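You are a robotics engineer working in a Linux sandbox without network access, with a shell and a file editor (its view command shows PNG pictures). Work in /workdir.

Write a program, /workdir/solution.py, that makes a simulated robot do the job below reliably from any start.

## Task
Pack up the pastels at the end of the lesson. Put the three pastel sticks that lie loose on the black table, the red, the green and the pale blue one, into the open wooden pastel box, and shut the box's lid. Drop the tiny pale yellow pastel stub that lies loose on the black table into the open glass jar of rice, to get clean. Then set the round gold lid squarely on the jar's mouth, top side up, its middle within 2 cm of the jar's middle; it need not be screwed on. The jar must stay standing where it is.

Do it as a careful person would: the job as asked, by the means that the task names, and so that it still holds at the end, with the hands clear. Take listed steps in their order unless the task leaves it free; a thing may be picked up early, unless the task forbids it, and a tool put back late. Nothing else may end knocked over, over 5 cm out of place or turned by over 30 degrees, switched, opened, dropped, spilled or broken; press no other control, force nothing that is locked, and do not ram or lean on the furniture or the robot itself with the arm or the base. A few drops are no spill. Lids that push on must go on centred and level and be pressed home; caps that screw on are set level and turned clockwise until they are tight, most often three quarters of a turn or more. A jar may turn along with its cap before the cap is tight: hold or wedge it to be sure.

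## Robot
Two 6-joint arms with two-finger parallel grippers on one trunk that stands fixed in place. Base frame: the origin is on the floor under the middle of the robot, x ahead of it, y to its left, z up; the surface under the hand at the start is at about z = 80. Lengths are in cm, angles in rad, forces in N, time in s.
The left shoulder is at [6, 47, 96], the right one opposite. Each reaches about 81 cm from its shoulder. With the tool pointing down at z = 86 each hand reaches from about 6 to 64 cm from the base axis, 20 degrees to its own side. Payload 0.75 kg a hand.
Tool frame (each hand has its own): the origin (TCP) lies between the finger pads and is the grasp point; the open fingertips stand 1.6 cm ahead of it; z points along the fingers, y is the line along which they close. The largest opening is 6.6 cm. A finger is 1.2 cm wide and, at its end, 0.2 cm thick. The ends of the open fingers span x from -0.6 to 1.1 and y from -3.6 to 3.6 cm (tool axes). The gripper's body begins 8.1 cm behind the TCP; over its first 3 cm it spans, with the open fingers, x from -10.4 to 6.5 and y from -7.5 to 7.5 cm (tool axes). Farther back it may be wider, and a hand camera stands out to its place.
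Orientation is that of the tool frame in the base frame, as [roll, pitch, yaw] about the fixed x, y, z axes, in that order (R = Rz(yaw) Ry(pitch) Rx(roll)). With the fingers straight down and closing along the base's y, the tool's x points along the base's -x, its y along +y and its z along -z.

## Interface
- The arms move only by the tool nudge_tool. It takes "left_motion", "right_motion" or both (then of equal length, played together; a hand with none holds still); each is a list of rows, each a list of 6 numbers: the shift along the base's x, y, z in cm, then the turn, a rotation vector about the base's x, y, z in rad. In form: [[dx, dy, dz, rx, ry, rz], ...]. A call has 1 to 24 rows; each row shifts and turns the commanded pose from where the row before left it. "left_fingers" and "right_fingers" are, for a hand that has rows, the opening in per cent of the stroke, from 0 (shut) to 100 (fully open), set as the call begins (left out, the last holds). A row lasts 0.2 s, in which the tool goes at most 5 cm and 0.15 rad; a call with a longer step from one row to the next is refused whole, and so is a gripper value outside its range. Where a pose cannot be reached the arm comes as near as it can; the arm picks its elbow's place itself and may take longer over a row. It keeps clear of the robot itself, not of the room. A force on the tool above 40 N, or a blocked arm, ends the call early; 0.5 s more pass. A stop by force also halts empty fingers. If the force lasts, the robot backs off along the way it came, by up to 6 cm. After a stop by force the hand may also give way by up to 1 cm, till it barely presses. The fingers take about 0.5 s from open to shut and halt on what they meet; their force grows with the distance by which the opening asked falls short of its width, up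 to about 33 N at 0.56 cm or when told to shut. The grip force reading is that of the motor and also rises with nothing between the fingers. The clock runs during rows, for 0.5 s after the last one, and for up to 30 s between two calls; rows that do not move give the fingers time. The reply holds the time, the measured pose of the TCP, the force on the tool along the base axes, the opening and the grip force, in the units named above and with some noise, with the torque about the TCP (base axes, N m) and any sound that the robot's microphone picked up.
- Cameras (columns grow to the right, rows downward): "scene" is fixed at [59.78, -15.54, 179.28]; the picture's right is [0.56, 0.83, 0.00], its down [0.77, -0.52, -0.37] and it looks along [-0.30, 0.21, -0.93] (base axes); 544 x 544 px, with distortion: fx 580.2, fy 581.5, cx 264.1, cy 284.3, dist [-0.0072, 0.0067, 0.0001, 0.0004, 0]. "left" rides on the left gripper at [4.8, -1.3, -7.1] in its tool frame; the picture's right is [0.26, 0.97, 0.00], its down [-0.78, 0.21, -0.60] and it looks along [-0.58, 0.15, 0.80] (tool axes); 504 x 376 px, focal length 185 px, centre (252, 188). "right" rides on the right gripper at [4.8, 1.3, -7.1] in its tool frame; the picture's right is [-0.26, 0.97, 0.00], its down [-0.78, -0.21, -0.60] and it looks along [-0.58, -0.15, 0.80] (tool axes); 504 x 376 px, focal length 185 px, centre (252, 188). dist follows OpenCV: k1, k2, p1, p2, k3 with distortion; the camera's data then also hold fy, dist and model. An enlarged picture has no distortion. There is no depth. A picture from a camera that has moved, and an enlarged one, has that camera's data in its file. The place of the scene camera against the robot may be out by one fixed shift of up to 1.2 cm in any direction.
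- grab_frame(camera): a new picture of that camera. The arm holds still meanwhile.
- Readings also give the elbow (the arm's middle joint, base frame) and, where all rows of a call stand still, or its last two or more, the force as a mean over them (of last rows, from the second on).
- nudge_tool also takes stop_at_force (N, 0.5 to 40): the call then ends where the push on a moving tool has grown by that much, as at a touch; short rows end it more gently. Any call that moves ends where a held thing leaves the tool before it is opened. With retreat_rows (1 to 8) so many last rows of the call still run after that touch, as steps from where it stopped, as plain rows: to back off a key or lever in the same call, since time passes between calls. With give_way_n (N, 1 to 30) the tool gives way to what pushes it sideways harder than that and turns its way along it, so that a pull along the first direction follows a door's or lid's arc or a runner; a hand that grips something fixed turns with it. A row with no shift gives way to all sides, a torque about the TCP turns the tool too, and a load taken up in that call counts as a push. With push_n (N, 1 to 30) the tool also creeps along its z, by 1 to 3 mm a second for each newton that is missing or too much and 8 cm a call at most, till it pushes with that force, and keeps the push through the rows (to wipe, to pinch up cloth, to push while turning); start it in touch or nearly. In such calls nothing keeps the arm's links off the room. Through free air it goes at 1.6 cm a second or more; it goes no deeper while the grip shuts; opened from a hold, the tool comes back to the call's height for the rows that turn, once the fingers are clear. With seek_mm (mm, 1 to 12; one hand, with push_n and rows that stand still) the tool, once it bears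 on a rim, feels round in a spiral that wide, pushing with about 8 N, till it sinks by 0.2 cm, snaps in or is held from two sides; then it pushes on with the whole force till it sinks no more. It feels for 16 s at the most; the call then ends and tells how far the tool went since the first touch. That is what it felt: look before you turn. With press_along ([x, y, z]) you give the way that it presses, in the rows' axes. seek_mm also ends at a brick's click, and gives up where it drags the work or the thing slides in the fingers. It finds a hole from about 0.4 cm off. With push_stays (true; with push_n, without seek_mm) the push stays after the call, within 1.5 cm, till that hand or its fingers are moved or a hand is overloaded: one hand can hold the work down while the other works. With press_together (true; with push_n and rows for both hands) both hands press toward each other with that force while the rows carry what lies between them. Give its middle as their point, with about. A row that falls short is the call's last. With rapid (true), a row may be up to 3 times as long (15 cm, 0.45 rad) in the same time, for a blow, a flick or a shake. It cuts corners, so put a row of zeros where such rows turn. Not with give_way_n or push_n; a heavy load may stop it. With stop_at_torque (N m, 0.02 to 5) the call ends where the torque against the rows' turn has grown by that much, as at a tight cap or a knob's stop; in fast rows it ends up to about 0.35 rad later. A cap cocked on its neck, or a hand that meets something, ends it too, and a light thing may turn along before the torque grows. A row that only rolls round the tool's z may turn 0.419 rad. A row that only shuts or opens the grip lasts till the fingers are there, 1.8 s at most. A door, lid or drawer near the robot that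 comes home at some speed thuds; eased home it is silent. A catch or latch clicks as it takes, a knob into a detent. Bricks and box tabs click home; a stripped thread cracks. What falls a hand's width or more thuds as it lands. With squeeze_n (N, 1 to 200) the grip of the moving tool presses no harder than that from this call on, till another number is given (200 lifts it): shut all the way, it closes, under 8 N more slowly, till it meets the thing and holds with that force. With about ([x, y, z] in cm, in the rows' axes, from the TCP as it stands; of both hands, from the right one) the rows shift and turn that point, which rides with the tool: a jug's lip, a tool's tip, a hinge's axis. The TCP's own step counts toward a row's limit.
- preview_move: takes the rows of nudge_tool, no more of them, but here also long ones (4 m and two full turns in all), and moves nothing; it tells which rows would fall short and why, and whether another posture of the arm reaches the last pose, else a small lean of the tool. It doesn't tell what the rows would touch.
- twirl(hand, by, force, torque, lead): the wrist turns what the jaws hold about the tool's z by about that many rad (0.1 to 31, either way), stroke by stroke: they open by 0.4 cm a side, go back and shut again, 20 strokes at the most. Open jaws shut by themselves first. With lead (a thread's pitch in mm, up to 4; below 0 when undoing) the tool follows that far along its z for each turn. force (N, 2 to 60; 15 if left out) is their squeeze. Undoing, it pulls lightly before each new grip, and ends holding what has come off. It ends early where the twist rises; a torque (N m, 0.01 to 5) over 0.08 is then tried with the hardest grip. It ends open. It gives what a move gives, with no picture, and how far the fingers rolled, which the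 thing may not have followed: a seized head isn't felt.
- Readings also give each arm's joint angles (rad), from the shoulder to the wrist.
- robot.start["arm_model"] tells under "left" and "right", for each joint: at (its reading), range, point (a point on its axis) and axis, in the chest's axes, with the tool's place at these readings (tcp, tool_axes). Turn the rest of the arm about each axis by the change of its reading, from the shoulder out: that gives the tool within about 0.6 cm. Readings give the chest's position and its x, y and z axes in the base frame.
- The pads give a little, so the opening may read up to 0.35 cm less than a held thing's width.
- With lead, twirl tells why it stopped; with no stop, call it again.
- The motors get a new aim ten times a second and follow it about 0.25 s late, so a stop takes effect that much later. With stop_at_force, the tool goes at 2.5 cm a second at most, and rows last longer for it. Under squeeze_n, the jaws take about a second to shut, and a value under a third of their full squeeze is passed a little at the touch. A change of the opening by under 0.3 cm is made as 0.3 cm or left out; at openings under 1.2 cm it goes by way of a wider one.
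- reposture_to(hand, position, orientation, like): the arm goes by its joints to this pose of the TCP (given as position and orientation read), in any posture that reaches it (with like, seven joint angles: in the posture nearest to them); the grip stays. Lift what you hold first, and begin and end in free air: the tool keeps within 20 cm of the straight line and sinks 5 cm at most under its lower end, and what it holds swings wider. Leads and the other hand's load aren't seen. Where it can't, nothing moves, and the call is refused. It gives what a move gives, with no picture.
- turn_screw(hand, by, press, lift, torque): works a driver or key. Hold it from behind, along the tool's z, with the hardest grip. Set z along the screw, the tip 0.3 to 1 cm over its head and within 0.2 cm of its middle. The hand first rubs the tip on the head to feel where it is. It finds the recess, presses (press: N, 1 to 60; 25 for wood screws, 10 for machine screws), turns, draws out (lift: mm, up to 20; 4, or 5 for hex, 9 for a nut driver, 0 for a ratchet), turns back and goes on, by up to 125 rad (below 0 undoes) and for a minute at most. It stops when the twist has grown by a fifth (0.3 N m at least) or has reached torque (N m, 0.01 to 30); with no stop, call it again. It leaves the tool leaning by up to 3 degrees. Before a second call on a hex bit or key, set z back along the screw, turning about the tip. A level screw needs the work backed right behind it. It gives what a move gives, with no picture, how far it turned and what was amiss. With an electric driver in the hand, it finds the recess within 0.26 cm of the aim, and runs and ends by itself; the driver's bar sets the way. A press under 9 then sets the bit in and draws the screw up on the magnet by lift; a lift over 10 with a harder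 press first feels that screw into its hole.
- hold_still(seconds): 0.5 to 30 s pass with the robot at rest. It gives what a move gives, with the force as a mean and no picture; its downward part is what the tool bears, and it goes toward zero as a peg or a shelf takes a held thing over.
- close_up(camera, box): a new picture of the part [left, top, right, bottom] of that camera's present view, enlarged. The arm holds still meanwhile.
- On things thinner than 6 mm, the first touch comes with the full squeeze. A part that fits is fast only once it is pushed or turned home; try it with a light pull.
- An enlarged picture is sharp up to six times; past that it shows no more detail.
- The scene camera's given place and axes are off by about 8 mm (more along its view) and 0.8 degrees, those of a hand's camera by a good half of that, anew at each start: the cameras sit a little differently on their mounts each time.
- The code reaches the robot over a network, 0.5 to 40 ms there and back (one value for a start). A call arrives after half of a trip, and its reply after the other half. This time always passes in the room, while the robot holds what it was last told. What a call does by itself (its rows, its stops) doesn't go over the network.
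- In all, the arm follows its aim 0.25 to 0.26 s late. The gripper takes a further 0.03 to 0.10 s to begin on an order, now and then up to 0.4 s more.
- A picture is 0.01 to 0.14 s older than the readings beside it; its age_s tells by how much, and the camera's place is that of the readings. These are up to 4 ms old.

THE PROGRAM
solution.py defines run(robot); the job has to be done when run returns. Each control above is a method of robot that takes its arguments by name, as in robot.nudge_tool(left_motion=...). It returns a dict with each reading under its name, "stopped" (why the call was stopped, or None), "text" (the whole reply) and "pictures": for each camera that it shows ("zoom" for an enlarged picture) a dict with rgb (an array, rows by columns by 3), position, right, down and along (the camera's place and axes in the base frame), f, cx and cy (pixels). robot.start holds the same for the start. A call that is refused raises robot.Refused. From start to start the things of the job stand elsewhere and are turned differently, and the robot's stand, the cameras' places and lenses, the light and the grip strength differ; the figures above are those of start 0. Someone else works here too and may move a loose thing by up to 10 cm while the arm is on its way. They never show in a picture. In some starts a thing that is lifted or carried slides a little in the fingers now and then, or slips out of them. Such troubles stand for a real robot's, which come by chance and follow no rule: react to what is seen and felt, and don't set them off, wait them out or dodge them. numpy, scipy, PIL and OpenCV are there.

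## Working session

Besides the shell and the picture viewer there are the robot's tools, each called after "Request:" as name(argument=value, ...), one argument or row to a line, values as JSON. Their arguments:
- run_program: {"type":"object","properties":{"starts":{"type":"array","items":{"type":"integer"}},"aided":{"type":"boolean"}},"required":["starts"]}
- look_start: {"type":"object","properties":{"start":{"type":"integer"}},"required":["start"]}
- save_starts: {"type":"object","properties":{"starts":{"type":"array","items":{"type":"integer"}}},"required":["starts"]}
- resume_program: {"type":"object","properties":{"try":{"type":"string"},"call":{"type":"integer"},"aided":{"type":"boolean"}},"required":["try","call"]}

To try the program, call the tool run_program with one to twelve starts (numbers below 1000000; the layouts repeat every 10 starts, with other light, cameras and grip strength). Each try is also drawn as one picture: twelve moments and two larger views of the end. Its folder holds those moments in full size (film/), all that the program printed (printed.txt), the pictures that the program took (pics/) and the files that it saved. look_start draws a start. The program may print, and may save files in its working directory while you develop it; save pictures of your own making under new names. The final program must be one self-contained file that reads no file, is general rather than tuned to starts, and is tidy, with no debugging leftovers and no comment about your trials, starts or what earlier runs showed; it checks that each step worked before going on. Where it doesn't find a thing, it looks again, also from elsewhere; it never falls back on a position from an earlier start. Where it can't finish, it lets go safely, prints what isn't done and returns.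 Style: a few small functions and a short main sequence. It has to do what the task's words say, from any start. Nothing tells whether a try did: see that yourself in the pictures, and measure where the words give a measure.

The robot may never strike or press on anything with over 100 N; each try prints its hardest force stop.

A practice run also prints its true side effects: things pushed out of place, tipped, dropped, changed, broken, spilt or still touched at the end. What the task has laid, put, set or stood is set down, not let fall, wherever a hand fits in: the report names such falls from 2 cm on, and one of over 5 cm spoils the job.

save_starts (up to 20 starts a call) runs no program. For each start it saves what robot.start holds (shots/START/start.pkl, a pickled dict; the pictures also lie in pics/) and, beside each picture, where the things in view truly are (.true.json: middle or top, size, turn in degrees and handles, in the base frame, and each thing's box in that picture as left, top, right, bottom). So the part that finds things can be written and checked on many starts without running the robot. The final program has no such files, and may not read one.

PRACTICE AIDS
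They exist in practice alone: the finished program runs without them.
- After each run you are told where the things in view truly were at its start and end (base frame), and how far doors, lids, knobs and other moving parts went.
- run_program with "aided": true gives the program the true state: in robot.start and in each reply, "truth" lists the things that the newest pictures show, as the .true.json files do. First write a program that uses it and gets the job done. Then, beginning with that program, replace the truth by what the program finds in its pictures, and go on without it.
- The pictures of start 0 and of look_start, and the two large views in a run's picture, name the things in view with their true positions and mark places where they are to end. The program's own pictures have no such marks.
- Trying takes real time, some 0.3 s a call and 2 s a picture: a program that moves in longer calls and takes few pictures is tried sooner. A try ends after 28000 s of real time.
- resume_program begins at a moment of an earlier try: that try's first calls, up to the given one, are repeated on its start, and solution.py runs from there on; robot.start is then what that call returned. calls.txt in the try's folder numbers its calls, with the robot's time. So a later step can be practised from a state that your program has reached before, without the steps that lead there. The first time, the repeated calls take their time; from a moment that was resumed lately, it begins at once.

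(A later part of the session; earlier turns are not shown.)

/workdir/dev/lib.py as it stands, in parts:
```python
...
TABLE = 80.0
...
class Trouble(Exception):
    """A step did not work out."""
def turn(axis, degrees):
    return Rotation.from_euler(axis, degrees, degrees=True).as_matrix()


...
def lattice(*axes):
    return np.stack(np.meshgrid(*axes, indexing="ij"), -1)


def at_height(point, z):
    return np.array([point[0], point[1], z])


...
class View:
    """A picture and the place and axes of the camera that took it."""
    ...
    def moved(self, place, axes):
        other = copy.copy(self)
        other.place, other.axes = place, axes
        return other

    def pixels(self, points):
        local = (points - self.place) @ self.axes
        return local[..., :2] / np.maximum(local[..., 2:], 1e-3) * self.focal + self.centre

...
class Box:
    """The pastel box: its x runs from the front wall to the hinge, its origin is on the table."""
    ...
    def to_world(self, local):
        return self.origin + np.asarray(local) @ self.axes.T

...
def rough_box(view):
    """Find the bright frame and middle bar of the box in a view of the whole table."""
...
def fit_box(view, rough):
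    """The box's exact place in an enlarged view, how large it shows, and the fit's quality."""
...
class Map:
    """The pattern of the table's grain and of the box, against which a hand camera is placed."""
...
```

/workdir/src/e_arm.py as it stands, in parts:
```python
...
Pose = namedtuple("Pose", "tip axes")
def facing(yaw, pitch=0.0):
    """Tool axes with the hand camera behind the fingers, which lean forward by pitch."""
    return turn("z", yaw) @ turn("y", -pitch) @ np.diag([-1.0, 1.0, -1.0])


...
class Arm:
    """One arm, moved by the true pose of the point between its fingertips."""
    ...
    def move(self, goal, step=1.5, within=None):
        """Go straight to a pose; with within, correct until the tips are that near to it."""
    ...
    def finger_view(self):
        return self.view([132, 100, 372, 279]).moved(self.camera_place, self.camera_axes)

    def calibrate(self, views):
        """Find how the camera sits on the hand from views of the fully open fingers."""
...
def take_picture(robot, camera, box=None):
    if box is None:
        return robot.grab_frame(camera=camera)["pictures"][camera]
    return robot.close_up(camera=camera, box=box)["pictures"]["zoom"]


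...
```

```bash
cd /workdir && cat src/e_arm.py && cat dev/base.py dev/p3.py
```

```text
# ---------------------------------------------------------------- the arms

TIP = np.array([0.35, 0.0, 1.57])
FULL_OPENING = 6.6
JOINTS = [0, 1, 3, 4, 5, 6]
FRICTION_LAG = np.array([0.002, 0.016, 0.006, 0.002, 0.002, 0.002])

Pose = namedtuple("Pose", "tip axes")


def facing(yaw, pitch=0.0):
    """Tool axes with the hand camera behind the fingers, which lean forward by pitch."""
    return turn("z", yaw) @ turn("y", -pitch) @ np.diag([-1.0, 1.0, -1.0])


def raised(pose, height):
    return Pose(pose.tip + height * UP, pose.axes)


def finger_edges(opening):
    """The straight edges of both fingers, from the point between their tips, in tool axes."""
    back, across = np.linspace(0.15, 3.8, 10), np.linspace(-0.4, 0.4, 10)
    inner = opening / 2 + 0.03 + 0.095 * back
    one = np.array([np.c_[0.5 + 0.2 * back, inner, -back],
                    np.c_[-0.5 - 0.345 * back, inner, -back],
                    np.c_[0.5 + 0.2 * back, inner + 0.145 + 0.34 * back, -back],
                    np.c_[across, 0 * across + opening / 2 + 0.03, 0 * across]])
    return np.concatenate([one, one * [1, -1, 1]])


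def hand_points(opening):
    """Points on the hand above its fingertips, from the point between the tips, in tool axes."""
    side = opening / 2 + 2.3
    blocks = [((-3.3, 2.4), (-side, side), (-8.7, -5.0)), ((-2.6, 2.0), (-7.5, 7.5), (-11.4, -8.7)),
              ((-4.2, 3.0), (-3.5, 3.5), (-21.5, -9.7)), ((-11.6, -4.2), (-2.6, 2.6), (-15.0, -10.8)),
              ((2.0, 6.2), (-2.5, 2.5), (-10.7, -8.6))]
    return np.concatenate([lattice(*[np.linspace(a, b, int((b - a) / 2.2) + 2) for a, b in block]).reshape(-1, 3)
                           for block in blocks])


class Arm:
    """One arm, moved by the true pose of the point between its fingertips."""

    def __init__(self, robot, side):
        self.robot, self.side, self.reply = robot, side, robot.start
        self.model = robot.start["arm_model"][side]
        self.chest = np.array(robot.start["chest position"])
        self.limits = np.array(self.model["range"])[JOINTS] + [0.08, -0.08]
        self.lag = np.zeros(6)
        self.error_turn, self.error_shift = np.eye(3), np.zeros(3)
        camera, read = View(robot.start["pictures"][side]), self.pose()
        self.camera_place, self.camera_axes = (camera.place - read.tip) @ read.axes, read.axes.T @ camera.axes
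        self.placed = False

    def reading(self, name):
        return self.reply[f"{self.side}_{name}"]

    def opening(self):
        return self.reading("grip_width")

    def pose(self):
        axes = Rotation.from_euler("xyz", self.reading("orientation")).as_matrix()
        return self.true_pose(self.reading("position") + axes @ TIP, axes)

    def true_pose(self, tip, axes):
        return Pose(tip + self.error_shift, self.error_turn @ axes)

    def forward(self, joints):
        """Tool point and axes as the readings would give them, and their rates by the joints."""
        axes, origin, lines = np.eye(3), self.chest, []
        for angle, i in zip(joints, JOINTS):
            axis, point = np.array(self.model["axis"][i]), np.array(self.model["point"][i])
            lines.append((axes @ axis, origin + axes @ point))
            bend = cv2.Rodrigues(axis * (angle - self.model["at"][i]))[0]
            origin, axes = origin + axes @ (point - bend @ point), axes @ bend
        point, (ways, pivots) = origin + axes @ self.model["tcp"], np.swapaxes(lines, 0, 1)
        return point, axes @ np.transpose(self.model["tool_axes"]), np.c_[np.cross(ways, point - pivots), ways].T

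    def pose_at(self, joints):
        point, axes, _ = self.forward(joints)
        return self.true_pose(point + axes @ TIP, axes)

    def solve(self, pose, joints=None):
        """Joint angles for a pose, near the given ones or else with the elbow up; None if out of reach."""
        axes = self.error_turn.T @ pose.axes
        point, fresh = pose.tip - self.error_shift - axes @ TIP, joints is None
        if fresh:
            waist = np.arctan2(*(point - self.chest - self.model["point"][0])[1::-1]) * self.model["axis"][0][2]
            heading = np.arctan2(-axes[1, 0], -axes[0, 0]) * self.model["axis"][0][2]
            joints = np.array([waist, 0.3, 1.5, 0, 1.2, waist - heading])
        for _ in range(30):
            at, at_axes, rates = self.forward(joints)
            miss = np.r_[point - at, cv2.Rodrigues(axes @ at_axes.T)[0].ravel()]
            if abs(miss).max() < 1e-4:
                if fresh:
                    joints[5] = (joints[5] + np.pi) % (2 * np.pi) - np.pi
                fits = (joints > self.limits[:, 0]) & (joints < self.limits[:, 1])
                return joints if fits.all() and joints[2] > 0.4 and joints[4] > 0.2 else None
            step = np.linalg.lstsq(rates, miss, rcond=None)[0]
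            joints = joints + step * min(1, 0.4 / abs(step).max())
        return None

    def joints(self):
        read = np.array(self.reading("joint angles"))[JOINTS]
        exact = self.solve(self.pose(), read)
        return read if exact is None else exact

    def send(self, rows, **options):
        self.reply = self.robot.nudge_tool(**{f"{self.side}_motion": rows}, **options)
        return self.reply["stopped"]

    def follow(self, path):
        """Go through these joint angles, leading each joint by what its friction holds it back."""
        at = self.joints()
        for first in range(0, len(path), 12):
            aims, last, lag = [at + self.lag], at, self.lag
            for joints in path[first:first + 12]:
                lag = np.where(abs(joints - last) > 0.0012, np.sign(joints - last) * FRICTION_LAG, lag)
                aims.append(joints + lag)
                last = joints
            poses, rows = [self.forward(aim)[:2] for aim in aims], []
            for (p, a), (q, b) in zip(poses, poses[1:]):
                row = np.r_[q - p, rotation_between(a, b)]
                parts = 1 + (np.linalg.norm(row[:3]) > 4.9 or np.linalg.norm(row[3:]) > 0.145)
                rows += [(row / parts).tolist()] * parts
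            stopped = self.send(rows)
            self.lag, at = (lag, last) if first + 12 < len(path) and not stopped else (
                np.clip(aims[-1] - self.joints(), -FRICTION_LAG, FRICTION_LAG), None)
            if stopped:
                raise Trouble(f"the {self.side} arm was stopped: {stopped}")

    def line(self, start, joints, goal, step):
        """Joint angles along the straight line between two poses; None if out of reach."""
        spin, path = rotation_between(start.axes, goal.axes), []
        count = int(max(np.linalg.norm(goal.tip - start.tip) / step, np.linalg.norm(spin) / 0.1)) + 1
        for f in np.arange(1, count + 1) / count:
            axes = Rotation.from_rotvec(f * spin).as_matrix() @ start.axes
            joints = self.solve(Pose(start.tip + f * (goal.tip - start.tip), axes), joints)
            if joints is None:
                return None
            path.append(joints)
        return path

    def move(self, goal, step=1.5, within=None):
        """Go straight to a pose; with within, correct until the tips are that near to it."""
        for _ in range(7):
            path = self.line(self.pose(), self.joints(), goal, step)
            if path is None:
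                raise Trouble(f"the {self.side} arm cannot reach {goal.tip.round(1)}")
            self.follow(path)
            log('   move', self.side, goal.tip, 'err', self.pose().tip - goal.tip, np.degrees(rotation_between(goal.axes, self.pose().axes)), self.reading('wrist_force'))
            if within is None or np.linalg.norm((self.pose().tip - goal.tip) * [1, 1, 0.5]) < within:
                return

    def route(self, goal, height):
        """Joint angles that go up to a height, across, and down to the goal; None if out of reach."""
        start, joints, end = self.pose(), self.joints(), self.solve(goal)
        if end is None:
            return None
        up = self.line(start, joints, raised(start, max(0, height - start.tip[2])), 2.5)
        down = self.line(goal, end, raised(goal, max(0, height - goal.tip[2])), 2.5)
        if up is None or down is None:
            return None
        count = int(np.max(abs(down[-1] - up[-1]) / [0.05, 0.06, 0.07, 0.12, 0.12, 0.14])) + 2
        return up + list(np.linspace(up[-1], down[-1], count)[1:-1]) + down[::-1] + [end]

    def travel(self, goal, obstacles):
        """Go to a pose in free air by the lowest route that keeps clear of the obstacles."""
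        body = np.r_[hand_points(self.opening()), patch(np.zeros(3), 3.5, 2.3).reshape(-1, 3)]
        best = (0.3, None)
        for height in TABLE + np.arange(6, 30, 2):
            path = self.route(goal, height)
            if path is not None:
                gaps = [clearance(self.pose_at(joints), body, obstacles) for joints in path]
                gap = min(gaps) - min(0, gaps[0] - 2.5, gaps[-1] - 2.5)
                best = max(best, (gap, path), key=lambda option: option[0])
                if gap > 2.2:
                    break
        if best[1] is None:
            raise Trouble(f"the {self.side} arm has no clear way to {goal.tip.round(1)}")
        log('  travel', self.side, goal.tip, 'height', height, 'gap', best[0], 'rows', len(best[1]))
        self.follow(best[1])
        self.move(goal)

    def grip(self, opening, force=12):
        options = {f"{self.side}_fingers": min(100, 100 * opening / FULL_OPENING), "squeeze_n": force}
        self.send([[0] * 6] * (6 if opening == 0 else 2), **options)
        log('   grip', self.side, opening, '->', self.opening(), self.reading('finger_force'))

    def view(self, box=None):
        """A picture, enlarged to box if given, with the camera where it is believed to be."""
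        pose = self.pose()
        return View(take_picture(self.robot, self.side, box),
                    pose.tip + pose.axes @ self.camera_place, pose.axes @ self.camera_axes)

    def finger_view(self):
        return self.view([132, 100, 372, 279]).moved(self.camera_place, self.camera_axes)

    def calibrate(self, views):
        """Find how the camera sits on the hand from views of the fully open fingers."""
        edges = finger_edges(self.opening())
        offset, support = fit_edges(views, lambda tries: edges + tries[:, None, None], [0, 0, 0], [1.7] * 3, 31)
        log('calibrate', self.side, offset, support)
        if support < 0.2:
            raise Trouble(f"the {self.side} camera does not show its fingers")
        self.camera_place = self.camera_place - offset

    def clear_pixels(self, view):
        """A mask of the picture without the fingers and what they hold."""
        clear, on_hand = np.ones(view.rgb.shape[:2], np.float32), view.moved(self.camera_place, self.camera_axes)
        half = self.opening() / 2
        parts = [np.array([(x, s * (half + y), z) for z, xs, ys in ((0.2, (-0.8, 0.8), (-0.2, 0.5)),
                                                                   (-6, (-3.5, 2.8), (0.3, 3.0)))
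                           for x in xs for y in ys]) for s in (-1, 1)]
        if self.load:
            parts.append(lattice([-3.5, 3.5], [-half - 0.3, half + 0.3], [-1.5, 1.2]).reshape(-1, 3) @ turn("y", self.load_pitch).T)
        for part in parts:
            cv2.fillConvexPoly(clear, cv2.convexHull(np.int32(on_hand.pixels(part))), 0)
        return clear

    def look(self, chart):
        """Take a picture and learn from it where the hand truly is; returns the placed view."""
        seen = self.view()
        view = chart.place(seen, self.clear_pixels(seen), not self.placed)
        if view is None:
            raise Trouble(f"the {self.side} camera's picture does not match the table")
        pose, axes = self.pose(), view.axes @ self.camera_axes.T
        self.error_turn = axes @ pose.axes.T @ self.error_turn
        self.error_shift = self.error_shift + view.place - axes @ self.camera_place - pose.tip
        self.placed = True
        log('  look', self.side, self.pose().tip, 'shift', self.error_shift, 'turn', np.degrees(Rotation.from_matrix(self.error_turn).as_rotvec()), 'area', round(view.dbg))
        return view


def take_picture(robot, camera, box=None):
    if box is None:
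        return robot.grab_frame(camera=camera)["pictures"][camera]
    return robot.close_up(camera=camera, box=box)["pictures"]["zoom"]


def clearance(pose, points, obstacles):
    """The least distance from these points of the hand to any obstacle."""
    world = pose.tip + points @ pose.axes.T
    return min(distance(world).min() for distance in obstacles)


def beyond(excess):
    """Signed distance to a solid, from how far a point lies outside it along each of its axes."""
    return np.linalg.norm(np.maximum(excess, 0), axis=-1) + np.minimum(excess.max(-1), 0)


def block(centre, axes, half):
    return lambda points: beyond(abs((points - centre) @ axes) - half)


def post(centre, radius, height):
    return lambda points: beyond(np.c_[np.linalg.norm(points[:, :2] - centre[:2], axis=1) - radius,
                                       points[:, 2] - TABLE - height])


import numpy as np, pickle, cv2
from scipy.spatial.transform import Rotation as Rot
np.set_printoptions(precision=2,suppress=True,linewidth=150)
DOWN=np.diag([-1.,1,-1])
def ori(yaw=0,pitch=0,roll=0):
    return Rot.from_euler('z',yaw,degrees=True).as_matrix()@Rot.from_euler('y',-pitch,degrees=True).as_matrix()@Rot.from_euler('x',roll,degrees=True).as_matrix()@DOWN
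class H:
    def __init__(s,robot):
        s.robot=robot; s.r=robot.start; s.log=[]
    def pose(s,h):
        return np.array(s.r[h+'_position']),Rot.from_euler('xyz',s.r[h+'_orientation']).as_matrix()
    def nudge(s,h,d,w=(0,0,0),step=2.5,wstep=0.12,pad=0,**kw):
        n=int(max(1,np.ceil(np.linalg.norm(d)/step),np.ceil(np.linalg.norm(w)/wstep)))
        row=list(np.r_[d,w]/n)
        while n>0:
            k=min(n,24-pad); n-=k
            s.r=s.robot.nudge_tool(**{h+'_motion':[row]*k+[[0]*6]*pad},**kw)
            if s.r['stopped']: print('STOP',s.r['stopped']); break
        return s.r
    def go(s,h,p,R,it=1,verbose=False,**kw):
        for i in range(it):
            p0,R0=s.pose(h)
            s.nudge(h,np.array(p)-p0,Rot.from_matrix(R@R0.T).as_rotvec(),**kw)
            p0,R0=s.pose(h)
            if verbose: print(h,'err',p0-p,np.degrees(Rot.from_matrix(R0@R.T).as_rotvec()),'F',s.r[h+'_wrist_force'],'t',s.r['time'])
    def fingers(s,h,v,**kw):
        s.r=s.robot.nudge_tool(**{h+'_motion':[[0]*6]*3,h+'_fingers':v},**kw)
    def pic(s,cam,box=None,tag=''):
        r=s.robot.close_up(camera=cam,box=box) if box else s.robot.grab_frame(camera=cam)
        p=r['pictures']['zoom' if box else cam]
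        s.log.append(dict(cam=cam,box=box,tag=tag,pic=p,r={k:v for k,v in s.r.items() if k not in('pictures','text')}))
        return p
    def save(s,name='log.pkl'): pickle.dump(s.log,open(name,'wb'))
def fk(m,q):
    R=np.eye(3); t=np.zeros(3); ax=[];pt=[]
    for i in (0,1,3,4,5,6):
        a=np.array(m['axis'][i]); p=np.array(m['point'][i])
        ax.append(R@a); pt.append(R@p+t)
        r=Rot.from_rotvec(a/np.linalg.norm(a)*(q[len(ax)-1]-m['at'][i])).as_matrix()
        t=t+R@(p-r@p); R=R@r
    p=R@m['tcp']+t
    J=np.vstack([np.cross(ax,p-np.array(pt)).T,np.array(ax).T])
    return p+[0,0,96],R@np.array(m['tool_axes']).T,J
def run(robot):
    h=H(robot); out=[]
    for side,P,R0 in (('left',[38,2,95],ori(0,25)),('left',[32,30,90],ori(-50,25)),('right',[38,-22,100],ori())):
        m=robot.start['arm_model'][side]
        h.go(side,P,R0,it=2)
        q=lambda: np.delete(h.r[side+'_joint angles'],2)
        p,R,J=fk(m,q()); print('fk check',p-h.pose(side)[0],np.degrees(Rot.from_matrix(R@h.pose(side)[1].T).as_rotvec()))
        qc=q().copy(); q0=qc.copy()
        seq=[0.01]*4+[-0.01]*9+[0.005]*10+[0]*2+[-0.04,0,0.06,0,0]
        for d in seq:
            p0,Ra,_=fk(m,qc); qc=qc+d*np.array([1,-1,-1,1,1,1]); p1,Rb,_=fk(m,qc)
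            h.nudge(side,p1-p0,Rot.from_matrix(Rb@Ra.T).as_rotvec(),step=5)
            J=fk(m,q())[2]; tau=J.T@np.r_[np.array(h.r[side+'_wrist_force'])/100,h.r[side+'_moment']]
            print('%5.0f'%(1000*(qc-q0)[0]),'q',(1000*(q()-q0)*[1,-1,-1,1,1,1]).round().astype(int),'lag',(1000*(qc-q())*[1,-1,-1,1,1,1]).round().astype(int),'tau',(tau*[1,-1,-1,1,1,1]).round(1))
        h.go(side,[26,40 if side=='left' else -40,108],ori())
```

```bash
cd /workdir && head -60 all.txt && cat dev/t1.py dev/t2.py && cat mont.py && cat shots/0/pics/*scene*.true.json | head -120
```

```text
--- start 0 [27.88, 8.04, 111.41] [26.57, -11.69, 111.41] [0.0, 0.01, 95.99] [ 59.78 -15.54 179.28]
   s scarlet pastel {'centre': [36.9, 20.1, 80.6], 'size': [5.4, 1.5, 1.3], 'yaw': 109.0}
   s wooden pastel box {'centre': [40.0, 2.0, 81.1], 'size': [27.0, 17.0, 2.2], 'yaw': -90.0}
   s leaf green pastel {'centre': [41.2, 33.3, 80.6], 'size': [5.4, 1.4, 1.3], 'yaw': 87.0}
   s sky blue pastel {'centre': [28.1, 11.0, 80.7], 'size': [3.8, 1.5, 1.3], 'yaw': 174.0}
   s pastel box lid {'centre': [51.9, 2.0, 90.5], 'handles': [[53.8, 2.0, 99.3]], 'axis': [0.0, 1.0, 0.0], 'pivot': [48.7, 2.0, 82.2], 'now': 104.0, 'shut_open': [0.0, 104.0]}
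   s butter pastel stub {'centre': [34.0, -20.4, 80.7], 'size': [2.1, 1.5, 1.4], 'yaw': -31.0}
   s rice jar {'centre': [42.6, -19.3, 86.4], 'size': [7.2, 7.2, 12.8], 'yaw': -21.0}
   s jar lid {'centre': [40.0, -31.0, 80.7], 'size': [6.1, 6.1, 1.5], 'yaw': -90.0}
   s lemon pastel {'centre': [35.7, 9.4, 81.5], 'size': [4.4, 1.4, 1.3], 'yaw': 3.0}
   s gold pastel {'centre': [36.3, 5.5, 81.4], 'size': [4.5, 1.4, 1.3], 'yaw': 2.0}
   s white pastel {'centre': [36.0, 12.9, 81.5], 'size': [5.8, 1.5, 1.3], 'yaw': -1.0}
   s ochre pastel {'centre': [36.0, 2.1, 81.5], 'size': [5.4, 1.5, 1.3], 'yaw': -1.0}
   s rose pastel {'centre': [35.8, -8.9, 81.4], 'size': [5.8, 1.4, 1.3], 'yaw': 1.0}
   s crimson pastel {'centre': [36.0, -5.2, 81.4], 'size': [5.5, 1.4, 1.3], 'yaw': 0.0}
   s cobalt pastel {'centre': [43.8, 9.2, 81.4], 'size': [2.9, 1.4, 1.3], 'yaw': 2.0}
   s turquoise pastel {'centre': [44.1, 5.6, 81.4], 'size': [4.3, 1.4, 1.3], 'yaw': -2.0}
--- start 1 [26.43, 12.06, 111.39] [26.67, -11.55, 111.36] [-0.01, -0.0, 96.01] [ 53.42  -5.15 181.48]
   s scarlet pastel {'centre': [31.6, 21.7, 80.6], 'size': [5.4, 1.5, 1.3], 'yaw': -32.0}
   s wooden pastel box {'centre': [40.0, 2.0, 81.1], 'size': [27.0, 17.0, 2.2], 'yaw': -90.0}
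   s leaf green pastel {'centre': [47.4, 26.6, 80.6], 'size': [5.4, 1.4, 1.3], 'yaw': 82.0}
   s sky blue pastel {'centre': [29.1, 7.9, 80.7], 'size': [3.8, 1.5, 1.3], 'yaw': 96.0}
   s pastel box lid {'centre': [51.9, 2.0, 90.5], 'handles': [[53.8, 2.0, 99.3]], 'axis': [0.0, 1.0, 0.0], 'pivot': [48.7, 2.0, 82.2], 'now': 104.0, 'shut_open': [0.0, 104.0]}
   s butter pastel stub {'centre': [35.7, -24.7, 80.7], 'size': [2.1, 1.5, 1.4], 'yaw': -166.0}
   s rice jar {'centre': [38.7, -18.4, 86.4], 'size': [7.2, 7.2, 12.8], 'yaw': -8.0}
   s jar lid {'centre': [40.0, -31.0, 80.7], 'size': [6.1, 6.1, 1.5], 'yaw': -90.0}
   s white pastel {'centre': [36.0, 12.9, 81.5], 'size': [5.8, 1.5, 1.3], 'yaw': -1.0}
   s lemon pastel {'centre': [35.7, 9.4, 81.5], 'size': [4.4, 1.4, 1.3], 'yaw': 3.0}
   s rose pastel {'centre': [35.8, -8.9, 81.4], 'size': [5.8, 1.4, 1.3], 'yaw': 1.0}
   s crimson pastel {'centre': [36.0, -5.2, 81.4], 'size': [5.5, 1.4, 1.3], 'yaw': 0.0}
   s gold pastel {'centre': [36.3, 5.5, 81.4], 'size': [4.5, 1.4, 1.3], 'yaw': 2.0}
   s ochre pastel {'centre': [36.0, 2.1, 81.5], 'size': [5.4, 1.5, 1.3], 'yaw': -1.0}
   s cobalt pastel {'centre': [43.8, 9.2, 81.4], 'size': [2.9, 1.4, 1.3], 'yaw': 2.0}
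   s ash grey pastel {'centre': [44.1, -8.9, 81.4], 'size': [5.8, 1.5, 1.3], 'yaw': 2.0}
--- start 2 [28.6, 21.0, 114.42] [28.5, -5.5, 111.31] [0.01, 0.01, 95.99] [ 58.67  -2.43 180.9 ]
   s scarlet pastel {'centre': [38.9, 37.1, 80.6], 'size': [5.4, 1.5, 1.3], 'yaw': 19.0}
   s wooden pastel box {'centre': [45.0, 12.0, 81.1], 'size': [27.0, 17.0, 2.2], 'yaw': -90.0}
   s leaf green pastel {'centre': [48.6, 41.0, 80.6], 'size': [5.4, 1.4, 1.3], 'yaw': -49.0}
   s sky blue pastel {'centre': [31.4, 23.0, 80.7], 'size': [3.8, 1.5, 1.3], 'yaw': 89.0}
   s pastel box lid {'centre': [56.9, 12.0, 90.5], 'handles': [[58.8, 12.0, 99.3]], 'axis': [0.0, 1.0, 0.0], 'pivot': [53.7, 12.0, 82.2], 'now': 104.0, 'shut_open': [0.0, 104.0]}
   s butter pastel stub {'centre': [50.8, -15.1, 80.7], 'size': [2.1, 1.5, 1.4], 'yaw': -82.0}
   s rice jar {'centre': [43.1, -7.7, 86.4], 'size': [7.2, 7.2, 12.8], 'yaw': -90.0}
   s jar lid {'centre': [45.0, -21.0, 80.7], 'size': [6.1, 6.1, 1.5], 'yaw': -90.0}
   s rose pastel {'centre': [40.8, 1.1, 81.4], 'size': [5.8, 1.4, 1.3], 'yaw': 1.0}
   s crimson pastel {'centre': [41.0, 4.8, 81.4], 'size': [5.5, 1.4, 1.3], 'yaw': 0.0}
   s lemon pastel {'centre': [40.7, 19.4, 81.5], 'size': [4.4, 1.4, 1.3], 'yaw': 3.0}
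   s white pastel {'centre': [41.0, 22.9, 81.5], 'size': [5.8, 1.5, 1.3], 'yaw': -1.0}
   s gold pastel {'centre': [41.3, 15.5, 81.4], 'size': [4.5, 1.4, 1.3], 'yaw': 2.0}
   s ochre pastel {'centre': [41.0, 12.1, 81.5], 'size': [5.4, 1.5, 1.3], 'yaw': -1.0}
   s ash grey pastel {'centre': [49.1, 1.1, 81.4], 'size': [5.8, 1.5, 1.3], 'yaw': 2.0}
   s umber pastel {'centre': [49.1, 4.6, 81.5], 'size': [4.3, 1.5, 1.3], 'yaw': 3.0}
--- start 3 [31.0, 17.1, 111.41] [28.76, -4.28, 111.26] [0.0, 0.0, 95.98] [ 53.32 -15.83 183.74]
   s scarlet pastel {'centre': [36.3, 29.7, 80.6], 'size': [5.4, 1.5, 1.3], 'yaw': -8.0}
   s wooden pastel box {'centre': [40.0, 12.0, 81.1], 'size': [27.0, 17.0, 2.2], 'yaw': -90.0}
   s leaf green pastel {'centre': [38.1, 41.7, 80.6], 'size': [5.4, 1.4, 1.3], 'yaw': -157.0}
   s sky blue pastel {'centre': [26.8, 13.7, 80.7], 'size': [3.8, 1.5, 1.3], 'yaw': 53.0}
   s pastel box lid {'centre': [51.9, 12.0, 90.5], 'handles': [[53.8, 12.0, 99.3]], 'axis': [0.0, 1.0, 0.0], 'pivot': [48.7, 12.0, 82.2], 'now': 104.0, 'shut_open': [0.0, 104.0]}
   s butter pastel stub {'centre': [27.3, -28.2, 80.7], 'size': [2.1, 1.5, 1.4], 'yaw': -123.0}
   s rice jar {'centre': [33.2, -7.2, 86.4], 'size': [7.2, 7.2, 12.8], 'yaw': -100.0}
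   s jar lid {'centre': [40.0, -21.0, 80.7], 'size': [6.1, 6.1, 1.5], 'yaw': -90.0}
import sys,pickle,json,time; sys.path.insert(0,'dev')
import lib
from lib import *
from reg import fingermask
np.set_printoptions(precision=2,suppress=True,linewidth=150)
L=pickle.load(open('runs/004_start0/log.pkl','rb'))
Z=pickle.load(open('runs/004_start0/log.pkl','rb'))
from PIL import Image
z=json.load(open('runs/002_start0/pics/001_zoom.json')); z['rgb']=np.array(Image.open('runs/002_start0/pics/001_zoom.png').convert('RGB'))
v=View(z); b=rough_box(View(L[0]['pic'])); b,sc,su=fit_box(v,b); print(b.origin,b.yaw,sc,su)
place=v.place.copy(); place[2]=TABLE+(place[2]-TABLE)/sc
b=Box(*(place[:2]+(b.origin[:2]-place[:2])/sc),b.yaw)
b,sc,su=fit_box(View(z,place),b); print(b.origin,b.yaw,sc,su)
b.empty=[(-1,-1),(1,0),(1,3)]
tiles=[View(e['pic'],place) for e in L if e['tag']=='tile']

mp=Map(b,tiles)
for k,e in enumerate([e for e in L if e['tag'] in('left','right')]):
    if k in (7,8,9): continue
    s=e['tag']; c=View(e['pic']); p=np.array(e['r'][s+'_position'])
    for first in (True,False):
        c1=c
        if not first:
            dR=Rotation.from_rotvec(np.radians([1.2,.5,-2.4] if s=='left' else [1.2,-1.1,-2.6])).as_matrix()
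            c1=c.moved(p+([-.5,.7,-.1] if s=='left' else [-1.3,1,0])+dR@(c.place-p),dR@c.axes)
        t=time.time(); c2=mp.place(c1,np.float32(fingermask(s)),first)
        if c2 is None: print('fail'); continue
        dR=c2.axes@c.axes.T; tcp=c2.place+dR@(p-c.place)
        print(s,p,'rot',np.degrees(Rotation.from_matrix(dR).as_rotvec()),'dtcp',tcp-p,round(c2.dbg),round(time.time()-t,2))
from t1 import *
from mont import mont
mp=Map(b,tiles); E=[e for e in L if e['tag'] in('left','right')]
V={k:mp.place(View(E[k]['pic']),np.float32(fingermask(E[k]['tag']))) for k in (0,5,6,10,15,16)}
def ncc(c,pts):
    best=None
    a,ok=c.sample(pts,np.dstack([np.log(c.rgb.mean(2)+12),np.float32(fingermask('left'))])); ok&=a[...,1]>.99; a=a[...,0]
    S=np.zeros_like(a);seen=np.zeros_like(ok)
    for t in tiles:
        s,o=t.sample(pts,np.log(t.rgb.mean(2)+12)); S[o]=s[o]; seen|=o
    ok&=seen
    if ok.mean()<0.9: return np.nan
    a=blur(a,1.2)-blur(a,6); S=blur(S,1.2)-blur(S,6)
    return np.corrcoef(a[ok],S[ok])[0,1]
def reg(x0,x1,y0,y1,z): return b.to_world(np.insert(lattice(np.arange(x0,x1,.04),np.arange(y0,y1,.04)),2,z,axis=-1))
hs=np.arange(0.6,2.5,0.1)
for name,r in [('rib f%d'%k,(-7,-1,(k+.5)*3.63-.62,(k+.5)*3.63+.62)) for k in (-2,-1,0,1)]+[('rib b%d'%k,(1,7,(k+.5)*3.63-.62,(k+.5)*3.63+.62)) for k in (-2,-1,0)]+[('bar',(-.4,.4,-5,2)),('red',(-7,-1,-4.4,-2.8)),('green',(1,7,-.8,.8)),('front',(-8.6,-7.7,-6,6))]:
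    o=[]
    for k in (0,5,6,10):
        s=np.array([ncc(V[k],reg(*r,h)) for h in hs])
        o.append('%.1f(%.2f)'%(hs[np.nanargmax(s)],np.nanmax(s)) if not np.isnan(s).all() else '-')
    print(name,o)
ims=[]
for k in (3,4):
    c=View(E[k]['pic']); p=np.array(E[k]['r']['left_position']); dR=Rotation.from_rotvec(np.radians([.75,.95,-2.75])).as_matrix()
    c=c.moved(p+[-.85,1.2,-.3]+dR@(c.place-p),dR@c.axes)
    clear=np.float32(fingermask('left'))
    w,flat=mp.window(c.place+3*c.axes[:,2],15); g,u=surface(b,c.place,flat)
    pat,wt=texture(c,g,u&(c.sample(g,clear)[0]>.99))
    ims+=[np.uint8(c.sample(g)[0]),np.uint8(np.clip(128+60*pat,0,255)),np.uint8(np.clip(128+60*mp.pattern[w],0,255))]
    c2=mp.place(c,clear); print(c2.place-c.place,np.degrees(rotation_between(c.axes,c2.axes)),c2.dbg)
mont(ims,'pics/a.png',3,1.2)
import sys
from PIL import Image
def mont(files,out,cols=2,scale=1.0):
    ims=[Image.open(f).convert('RGB') if isinstance(f,str) else Image.fromarray(f) for f in files]
    if scale!=1: ims=[i.resize((int(i.width*scale),int(i.height*scale)),Image.LANCZOS) for i in ims]
    w=max(i.width for i in ims);h=max(i.height for i in ims)
    rows=(len(ims)+cols-1)//cols
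    W=Image.new('RGB',(w*cols,h*rows))
    for k,i in enumerate(ims): W.paste(i,((k%cols)*w,(k//cols)*h))
    W.save(out)
if __name__=='__main__':
    mont(sys.argv[4:],sys.argv[1],int(sys.argv[2]),float(sys.argv[3]))
{"time_s": 0.0, "things": [{"name": "scarlet pastel", "centre": [36.9, 20.1, 80.6], "size": [5.4, 1.5, 1.3], "yaw": 109.0, "tilt": 0, "foot_top_z": [80.0, 81.3], "box": [342, 267, 364, 293]}, {"name": "wooden pastel box", "centre": [40.0, 2.0, 81.1], "size": [27.0, 17.0, 2.2], "yaw": -90.0, "tilt": 0, "foot_top_z": [80.0, 82.2], "box": [192, 267, 373, 429]}, {"name": "leaf green pastel", "centre": [41.2, 33.3, 80.6], "size": [5.4, 1.4, 1.3], "yaw": 87.0, "tilt": 1, "foot_top_z": [80.0, 81.3], "box": [411, 252, 436, 271]}, {"name": "sky blue pastel", "centre": [28.1, 11.0, 80.7], "size": [3.8, 1.5, 1.3], "yaw": 174.0, "tilt": 0, "foot_top_z": [80.0, 81.3], "box": [278, 258, 294, 278]}, {"name": "pastel box lid", "centre": [51.9, 2.0, 90.5], "handles": [[53.8, 2.0, 99.3]], "moves": "turns", "axis": [0.0, 1.0, 0.0], "pivot": [48.7, 2.0, 82.2], "now": 104.0, "shut_open": [0.0, 104.0], "box": [246, 334, 416, 446]}, {"name": "butter pastel stub", "centre": [34.0, -20.4, 80.7], "size": [2.1, 1.5, 1.4], "yaw": -31.0, "tilt": 1, "foot_top_z": [80.0, 81.4], "box": [150, 380, 160, 394]}, {"name": "rice jar", "centre": [42.6, -19.3, 86.4], "size": [7.2, 7.2, 12.8], "yaw": -21.0, "tilt": 0, "foot_top_z": [80.0, 92.8], "box": [156, 394, 208, 448]}, {"name": "jar lid", "centre": [40.0, -31.0, 80.7], "size": [6.1, 6.1, 1.5], "yaw": -90.0, "tilt": 0, "foot_top_z": [80.0, 81.5], "box": [98, 433, 137, 472]}, {"name": "lemon pastel", "centre": [35.7, 9.4, 81.5], "size": [4.4, 1.4, 1.3], "yaw": 3.0, "tilt": 0, "foot_top_z": [80.8, 82.1], "box": [293, 293, 312, 315]}, {"name": "gold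 pastel", "centre": [36.3, 5.5, 81.4], "size": [4.5, 1.4, 1.3], "yaw": 2.0, "tilt": 0, "foot_top_z": [80.8, 82.1], "box": [278, 306, 297, 328]}, {"name": "white pastel", "centre": [36.0, 12.9, 81.5], "size": [5.8, 1.5, 1.3], "yaw": -1.0, "tilt": 0, "foot_top_z": [80.8, 82.1], "box": [308, 281, 331, 310]}, {"name": "ochre pastel", "centre": [36.0, 2.1, 81.5], "size": [5.4, 1.5, 1.3], "yaw": -1.0, "tilt": 0, "foot_top_z": [80.8, 82.1], "box": [259, 312, 281, 340]}, {"name": "rose pastel", "centre": [35.8, -8.9, 81.4], "size": [5.8, 1.4, 1.3], "yaw": 1.0, "tilt": 0, "foot_top_z": [80.8, 82.1], "box": [206, 344, 229, 374]}, {"name": "crimson pastel", "centre": [36.0, -5.2, 81.4], "size": [5.5, 1.4, 1.3], "yaw": 0.0, "tilt": 0, "foot_top_z": [80.8, 82.1], "box": [225, 334, 246, 364]}, {"name": "cobalt pastel", "centre": [43.8, 9.2, 81.4], "size": [2.9, 1.4, 1.3], "yaw": 2.0, "tilt": 0, "foot_top_z": [80.8, 82.1], "box": [321, 332, 336, 348]}, {"name": "turquoise pastel", "centre": [44.1, 5.6, 81.4], "size": [4.3, 1.4, 1.3], "yaw": -2.0, "tilt": 0, "foot_top_z": [80.8, 82.1], "box": [303, 341, 321, 364]}]}
```

View /workdir/start0/pics/000_scene.png

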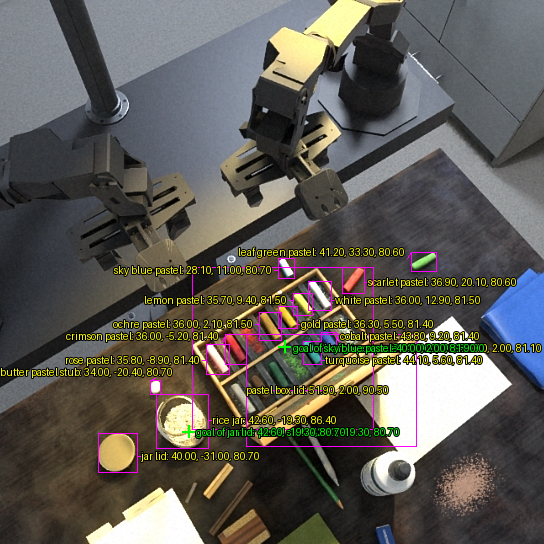

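```bash
cd /workdir && python3 - <<'E'
import re
s=open('src/e_arm.py').read()
s=s.replace("        self.placed = False\n\n    def reading","        self.placed, self.load = False, None\n\n    def reading")
s=s.replace("""        if self.load:
            parts.append(lattice([-3.5, 3.5], [-half - 0.3, half + 0.3], [-1.5, 1.2]).reshape(-1, 3) @ turn("y", self.load_pitch).T)
""","""        if self.load is not None:
            parts.append(self.load)
""")
open('src/e_arm.py','w').write(s)
E
cat > src/f_scene.py <<'E'
# ---------------------------------------------------------------- the scene

class Scene:
    """The fixed camera, its height put right by the box's known size, and the map that it gives."""

    def __init__(self, robot):
        self.robot, self.whole = robot, View(take_picture(robot, "scene"))
        rough = rough_box(self.whole)
        view = self.zoom(rough.origin, 17)
        box, scale, _ = fit_box(view, rough)
        place = at_height(view.place, TABLE + (view.place[2] - TABLE) / scale)
        self.whole = self.whole.moved(place, self.whole.axes)
        rough = Box(*(place + (box.origin - place) / scale)[:2], box.yaw)
        self.box, scale, support = fit_box(view.moved(place, view.axes), rough)
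        log('box', self.box.origin, self.box.yaw, 'cam', place, scale, support)
        if support < 0.5:
            raise Trouble("the pastel box is not to be seen")
        self.box.empty = [(-1, -1), (1, 0), (1, 3)]
        self.views = self.survey()
        self.chart = Map(self.box, self.views)

    def zoom(self, centre, half):
        """An enlarged view of what lies within half of centre."""
        size = np.array(self.whole.rgb.shape[1::-1])
        half = half * self.whole.focal[0] / np.linalg.norm(centre - self.whole.place)
        middle = np.clip(self.whole.pixels(centre), half, size - half)
        box = np.int32(np.r_[middle - half, middle + half].round()).tolist()
        return View(take_picture(self.robot, "scene", box), self.whole.place)

    def survey(self):
        return [self.zoom(self.box.to_world([x, y, 0]), 17) for x in (-12, 9) for y in (-36, -12, 12, 36)]


E
cat > dev/log.py <<'E'
import pickle
np.set_printoptions(precision=2, suppress=True, linewidth=170)
def log(*a):
    print(*[round(float(x),2) if isinstance(x,(float,np.floating)) else x for x in a])


E
cat > dev/m1.py <<'E'
def run(robot):
    arms=[Arm(robot,s) for s in('left','right')]
    fv={}
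    for a,sg in zip(arms,(1,-1)):
        fv[a.side]=[a.finger_view()]
        a.move(Pose(np.array([24.,42*sg,109]),facing(0)),step=4)
        fv[a.side].append(a.finger_view())
        a.calibrate(fv[a.side])
    sc=Scene(robot)
    pickle.dump(dict(views=[v.__dict__ for v in sc.views],whole=sc.whole.__dict__,box=sc.box.__dict__,fv={k:[v.__dict__ for v in x] for k,x in fv.items()}),open('log.pkl','wb'))
E
cat > build.sh <<'E'
#!/bin/bash
# usage: build.sh [dev main file]  -> solution.py (with logging) and dev/lib.py
cd /workdir
cat src/a_head.py dev/log.py $(ls src/[b-y]_*.py) > dev/lib.py
if [ -n "$1" ]; then cat dev/lib.py $1 > solution.py; else cat dev/lib.py src/z_main.py > solution.py; fi
python3 -c "import ast;ast.parse(open('solution.py').read())" && wc -l solution.py
E
chmod +x build.sh && ./build.sh dev/m1.py
```

```text
632 solution.py
```

Request:
run_program(
  starts=[0],
  aided=true,
)

```text
start 0: the program ran to its end; ended at 11 s after 16 calls; force stops 0; side effects: none; picture: runs/007_start0/film.png
truly, at the start (base frame, cm): scarlet pastel middle [36.9, 20.1, 80.6], turned 109.0 degrees; wooden pastel box middle [40.0, 2.0, 81.1], turned -90.0 degrees; leaf green pastel middle [41.2, 33.3, 80.6], turned 87.0 degrees; sky blue pastel middle [28.1, 11.0, 80.7], turned 174.0 degrees; pastel box lid middle [51.9, 2.0, 90.5], turned to 104.0 degrees (shut 0.0, open 104.0); butter pastel stub middle [34.0, -20.4, 80.7], turned -31.0 degrees; rice jar middle [42.6, -19.3, 86.4], turned -21.0 degrees; jar lid middle [40.0, -31.0, 80.7], turned -90.0 degrees; lemon pastel middle [35.7, 9.4, 81.5], turned 3.0 degrees; gold pastel middle [36.3, 5.5, 81.4], turned 2.0 degrees; white pastel middle [36.0, 12.9, 81.5], turned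 -1.0 degrees; ochre pastel middle [36.0, 2.1, 81.5], turned -1.0 degrees; rose pastel middle [35.8, -8.9, 81.4], turned 1.0 degrees; crimson pastel middle [36.0, -5.2, 81.4], turned 0.0 degrees; cobalt pastel middle [43.8, 9.2, 81.4], turned 2.0 degrees; turquoise pastel middle [44.1, 5.6, 81.4], turned -2.0 degrees
truly, at the end (base frame, cm): scarlet pastel middle [36.9, 20.1, 80.6], turned 109.0 degrees; wooden pastel box middle [40.0, 2.0, 81.1], turned -90.0 degrees; leaf green pastel middle [41.2, 33.3, 80.6], turned 87.0 degrees; sky blue pastel middle [28.1, 11.0, 80.7], turned 174.0 degrees; pastel box lid middle [51.9, 2.0, 90.5], turned to 104.0 degrees (shut 0.0, open 104.0); butter pastel stub middle [34.0, -20.4, 80.7], turned -31.0 degrees; rice jar middle [42.6, -19.3, 86.4], turned -21.0 degrees; jar lid middle [40.0, -31.0, 80.7], turned -90.0 degrees; cream pastel middle [53.8, -47.4, 80.7], turned -52.0 degrees; white pastel middle [36.0, 12.9, 81.5], turned -1.0 degrees
truly, parts that move: pastel box lid turns from 0 (shut) to 104 (open) degrees: 104 at the start, 104 to 104 on the way, 104 at the end
   move left [ 24.  42. 109.] err [-0.14  0.04  0.76] [-0.89  0.12 -0.2 ] [9.5, -2.6, 6.7]
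calibrate left [ 0.09  0.13 -0.08] 0.66
   move right [ 24. -42. 109.] err [-0.07 -0.07  0.62] [ 0.72 -0.23  0.21] [10.3, 2.2, 7.4]
calibrate right [-0.07 -0.23  0.16] 0.57
box [38.68  2.64 80.  ] -0.46 cam [ 59.78 -15.54 179.84] 1.0 0.82
```

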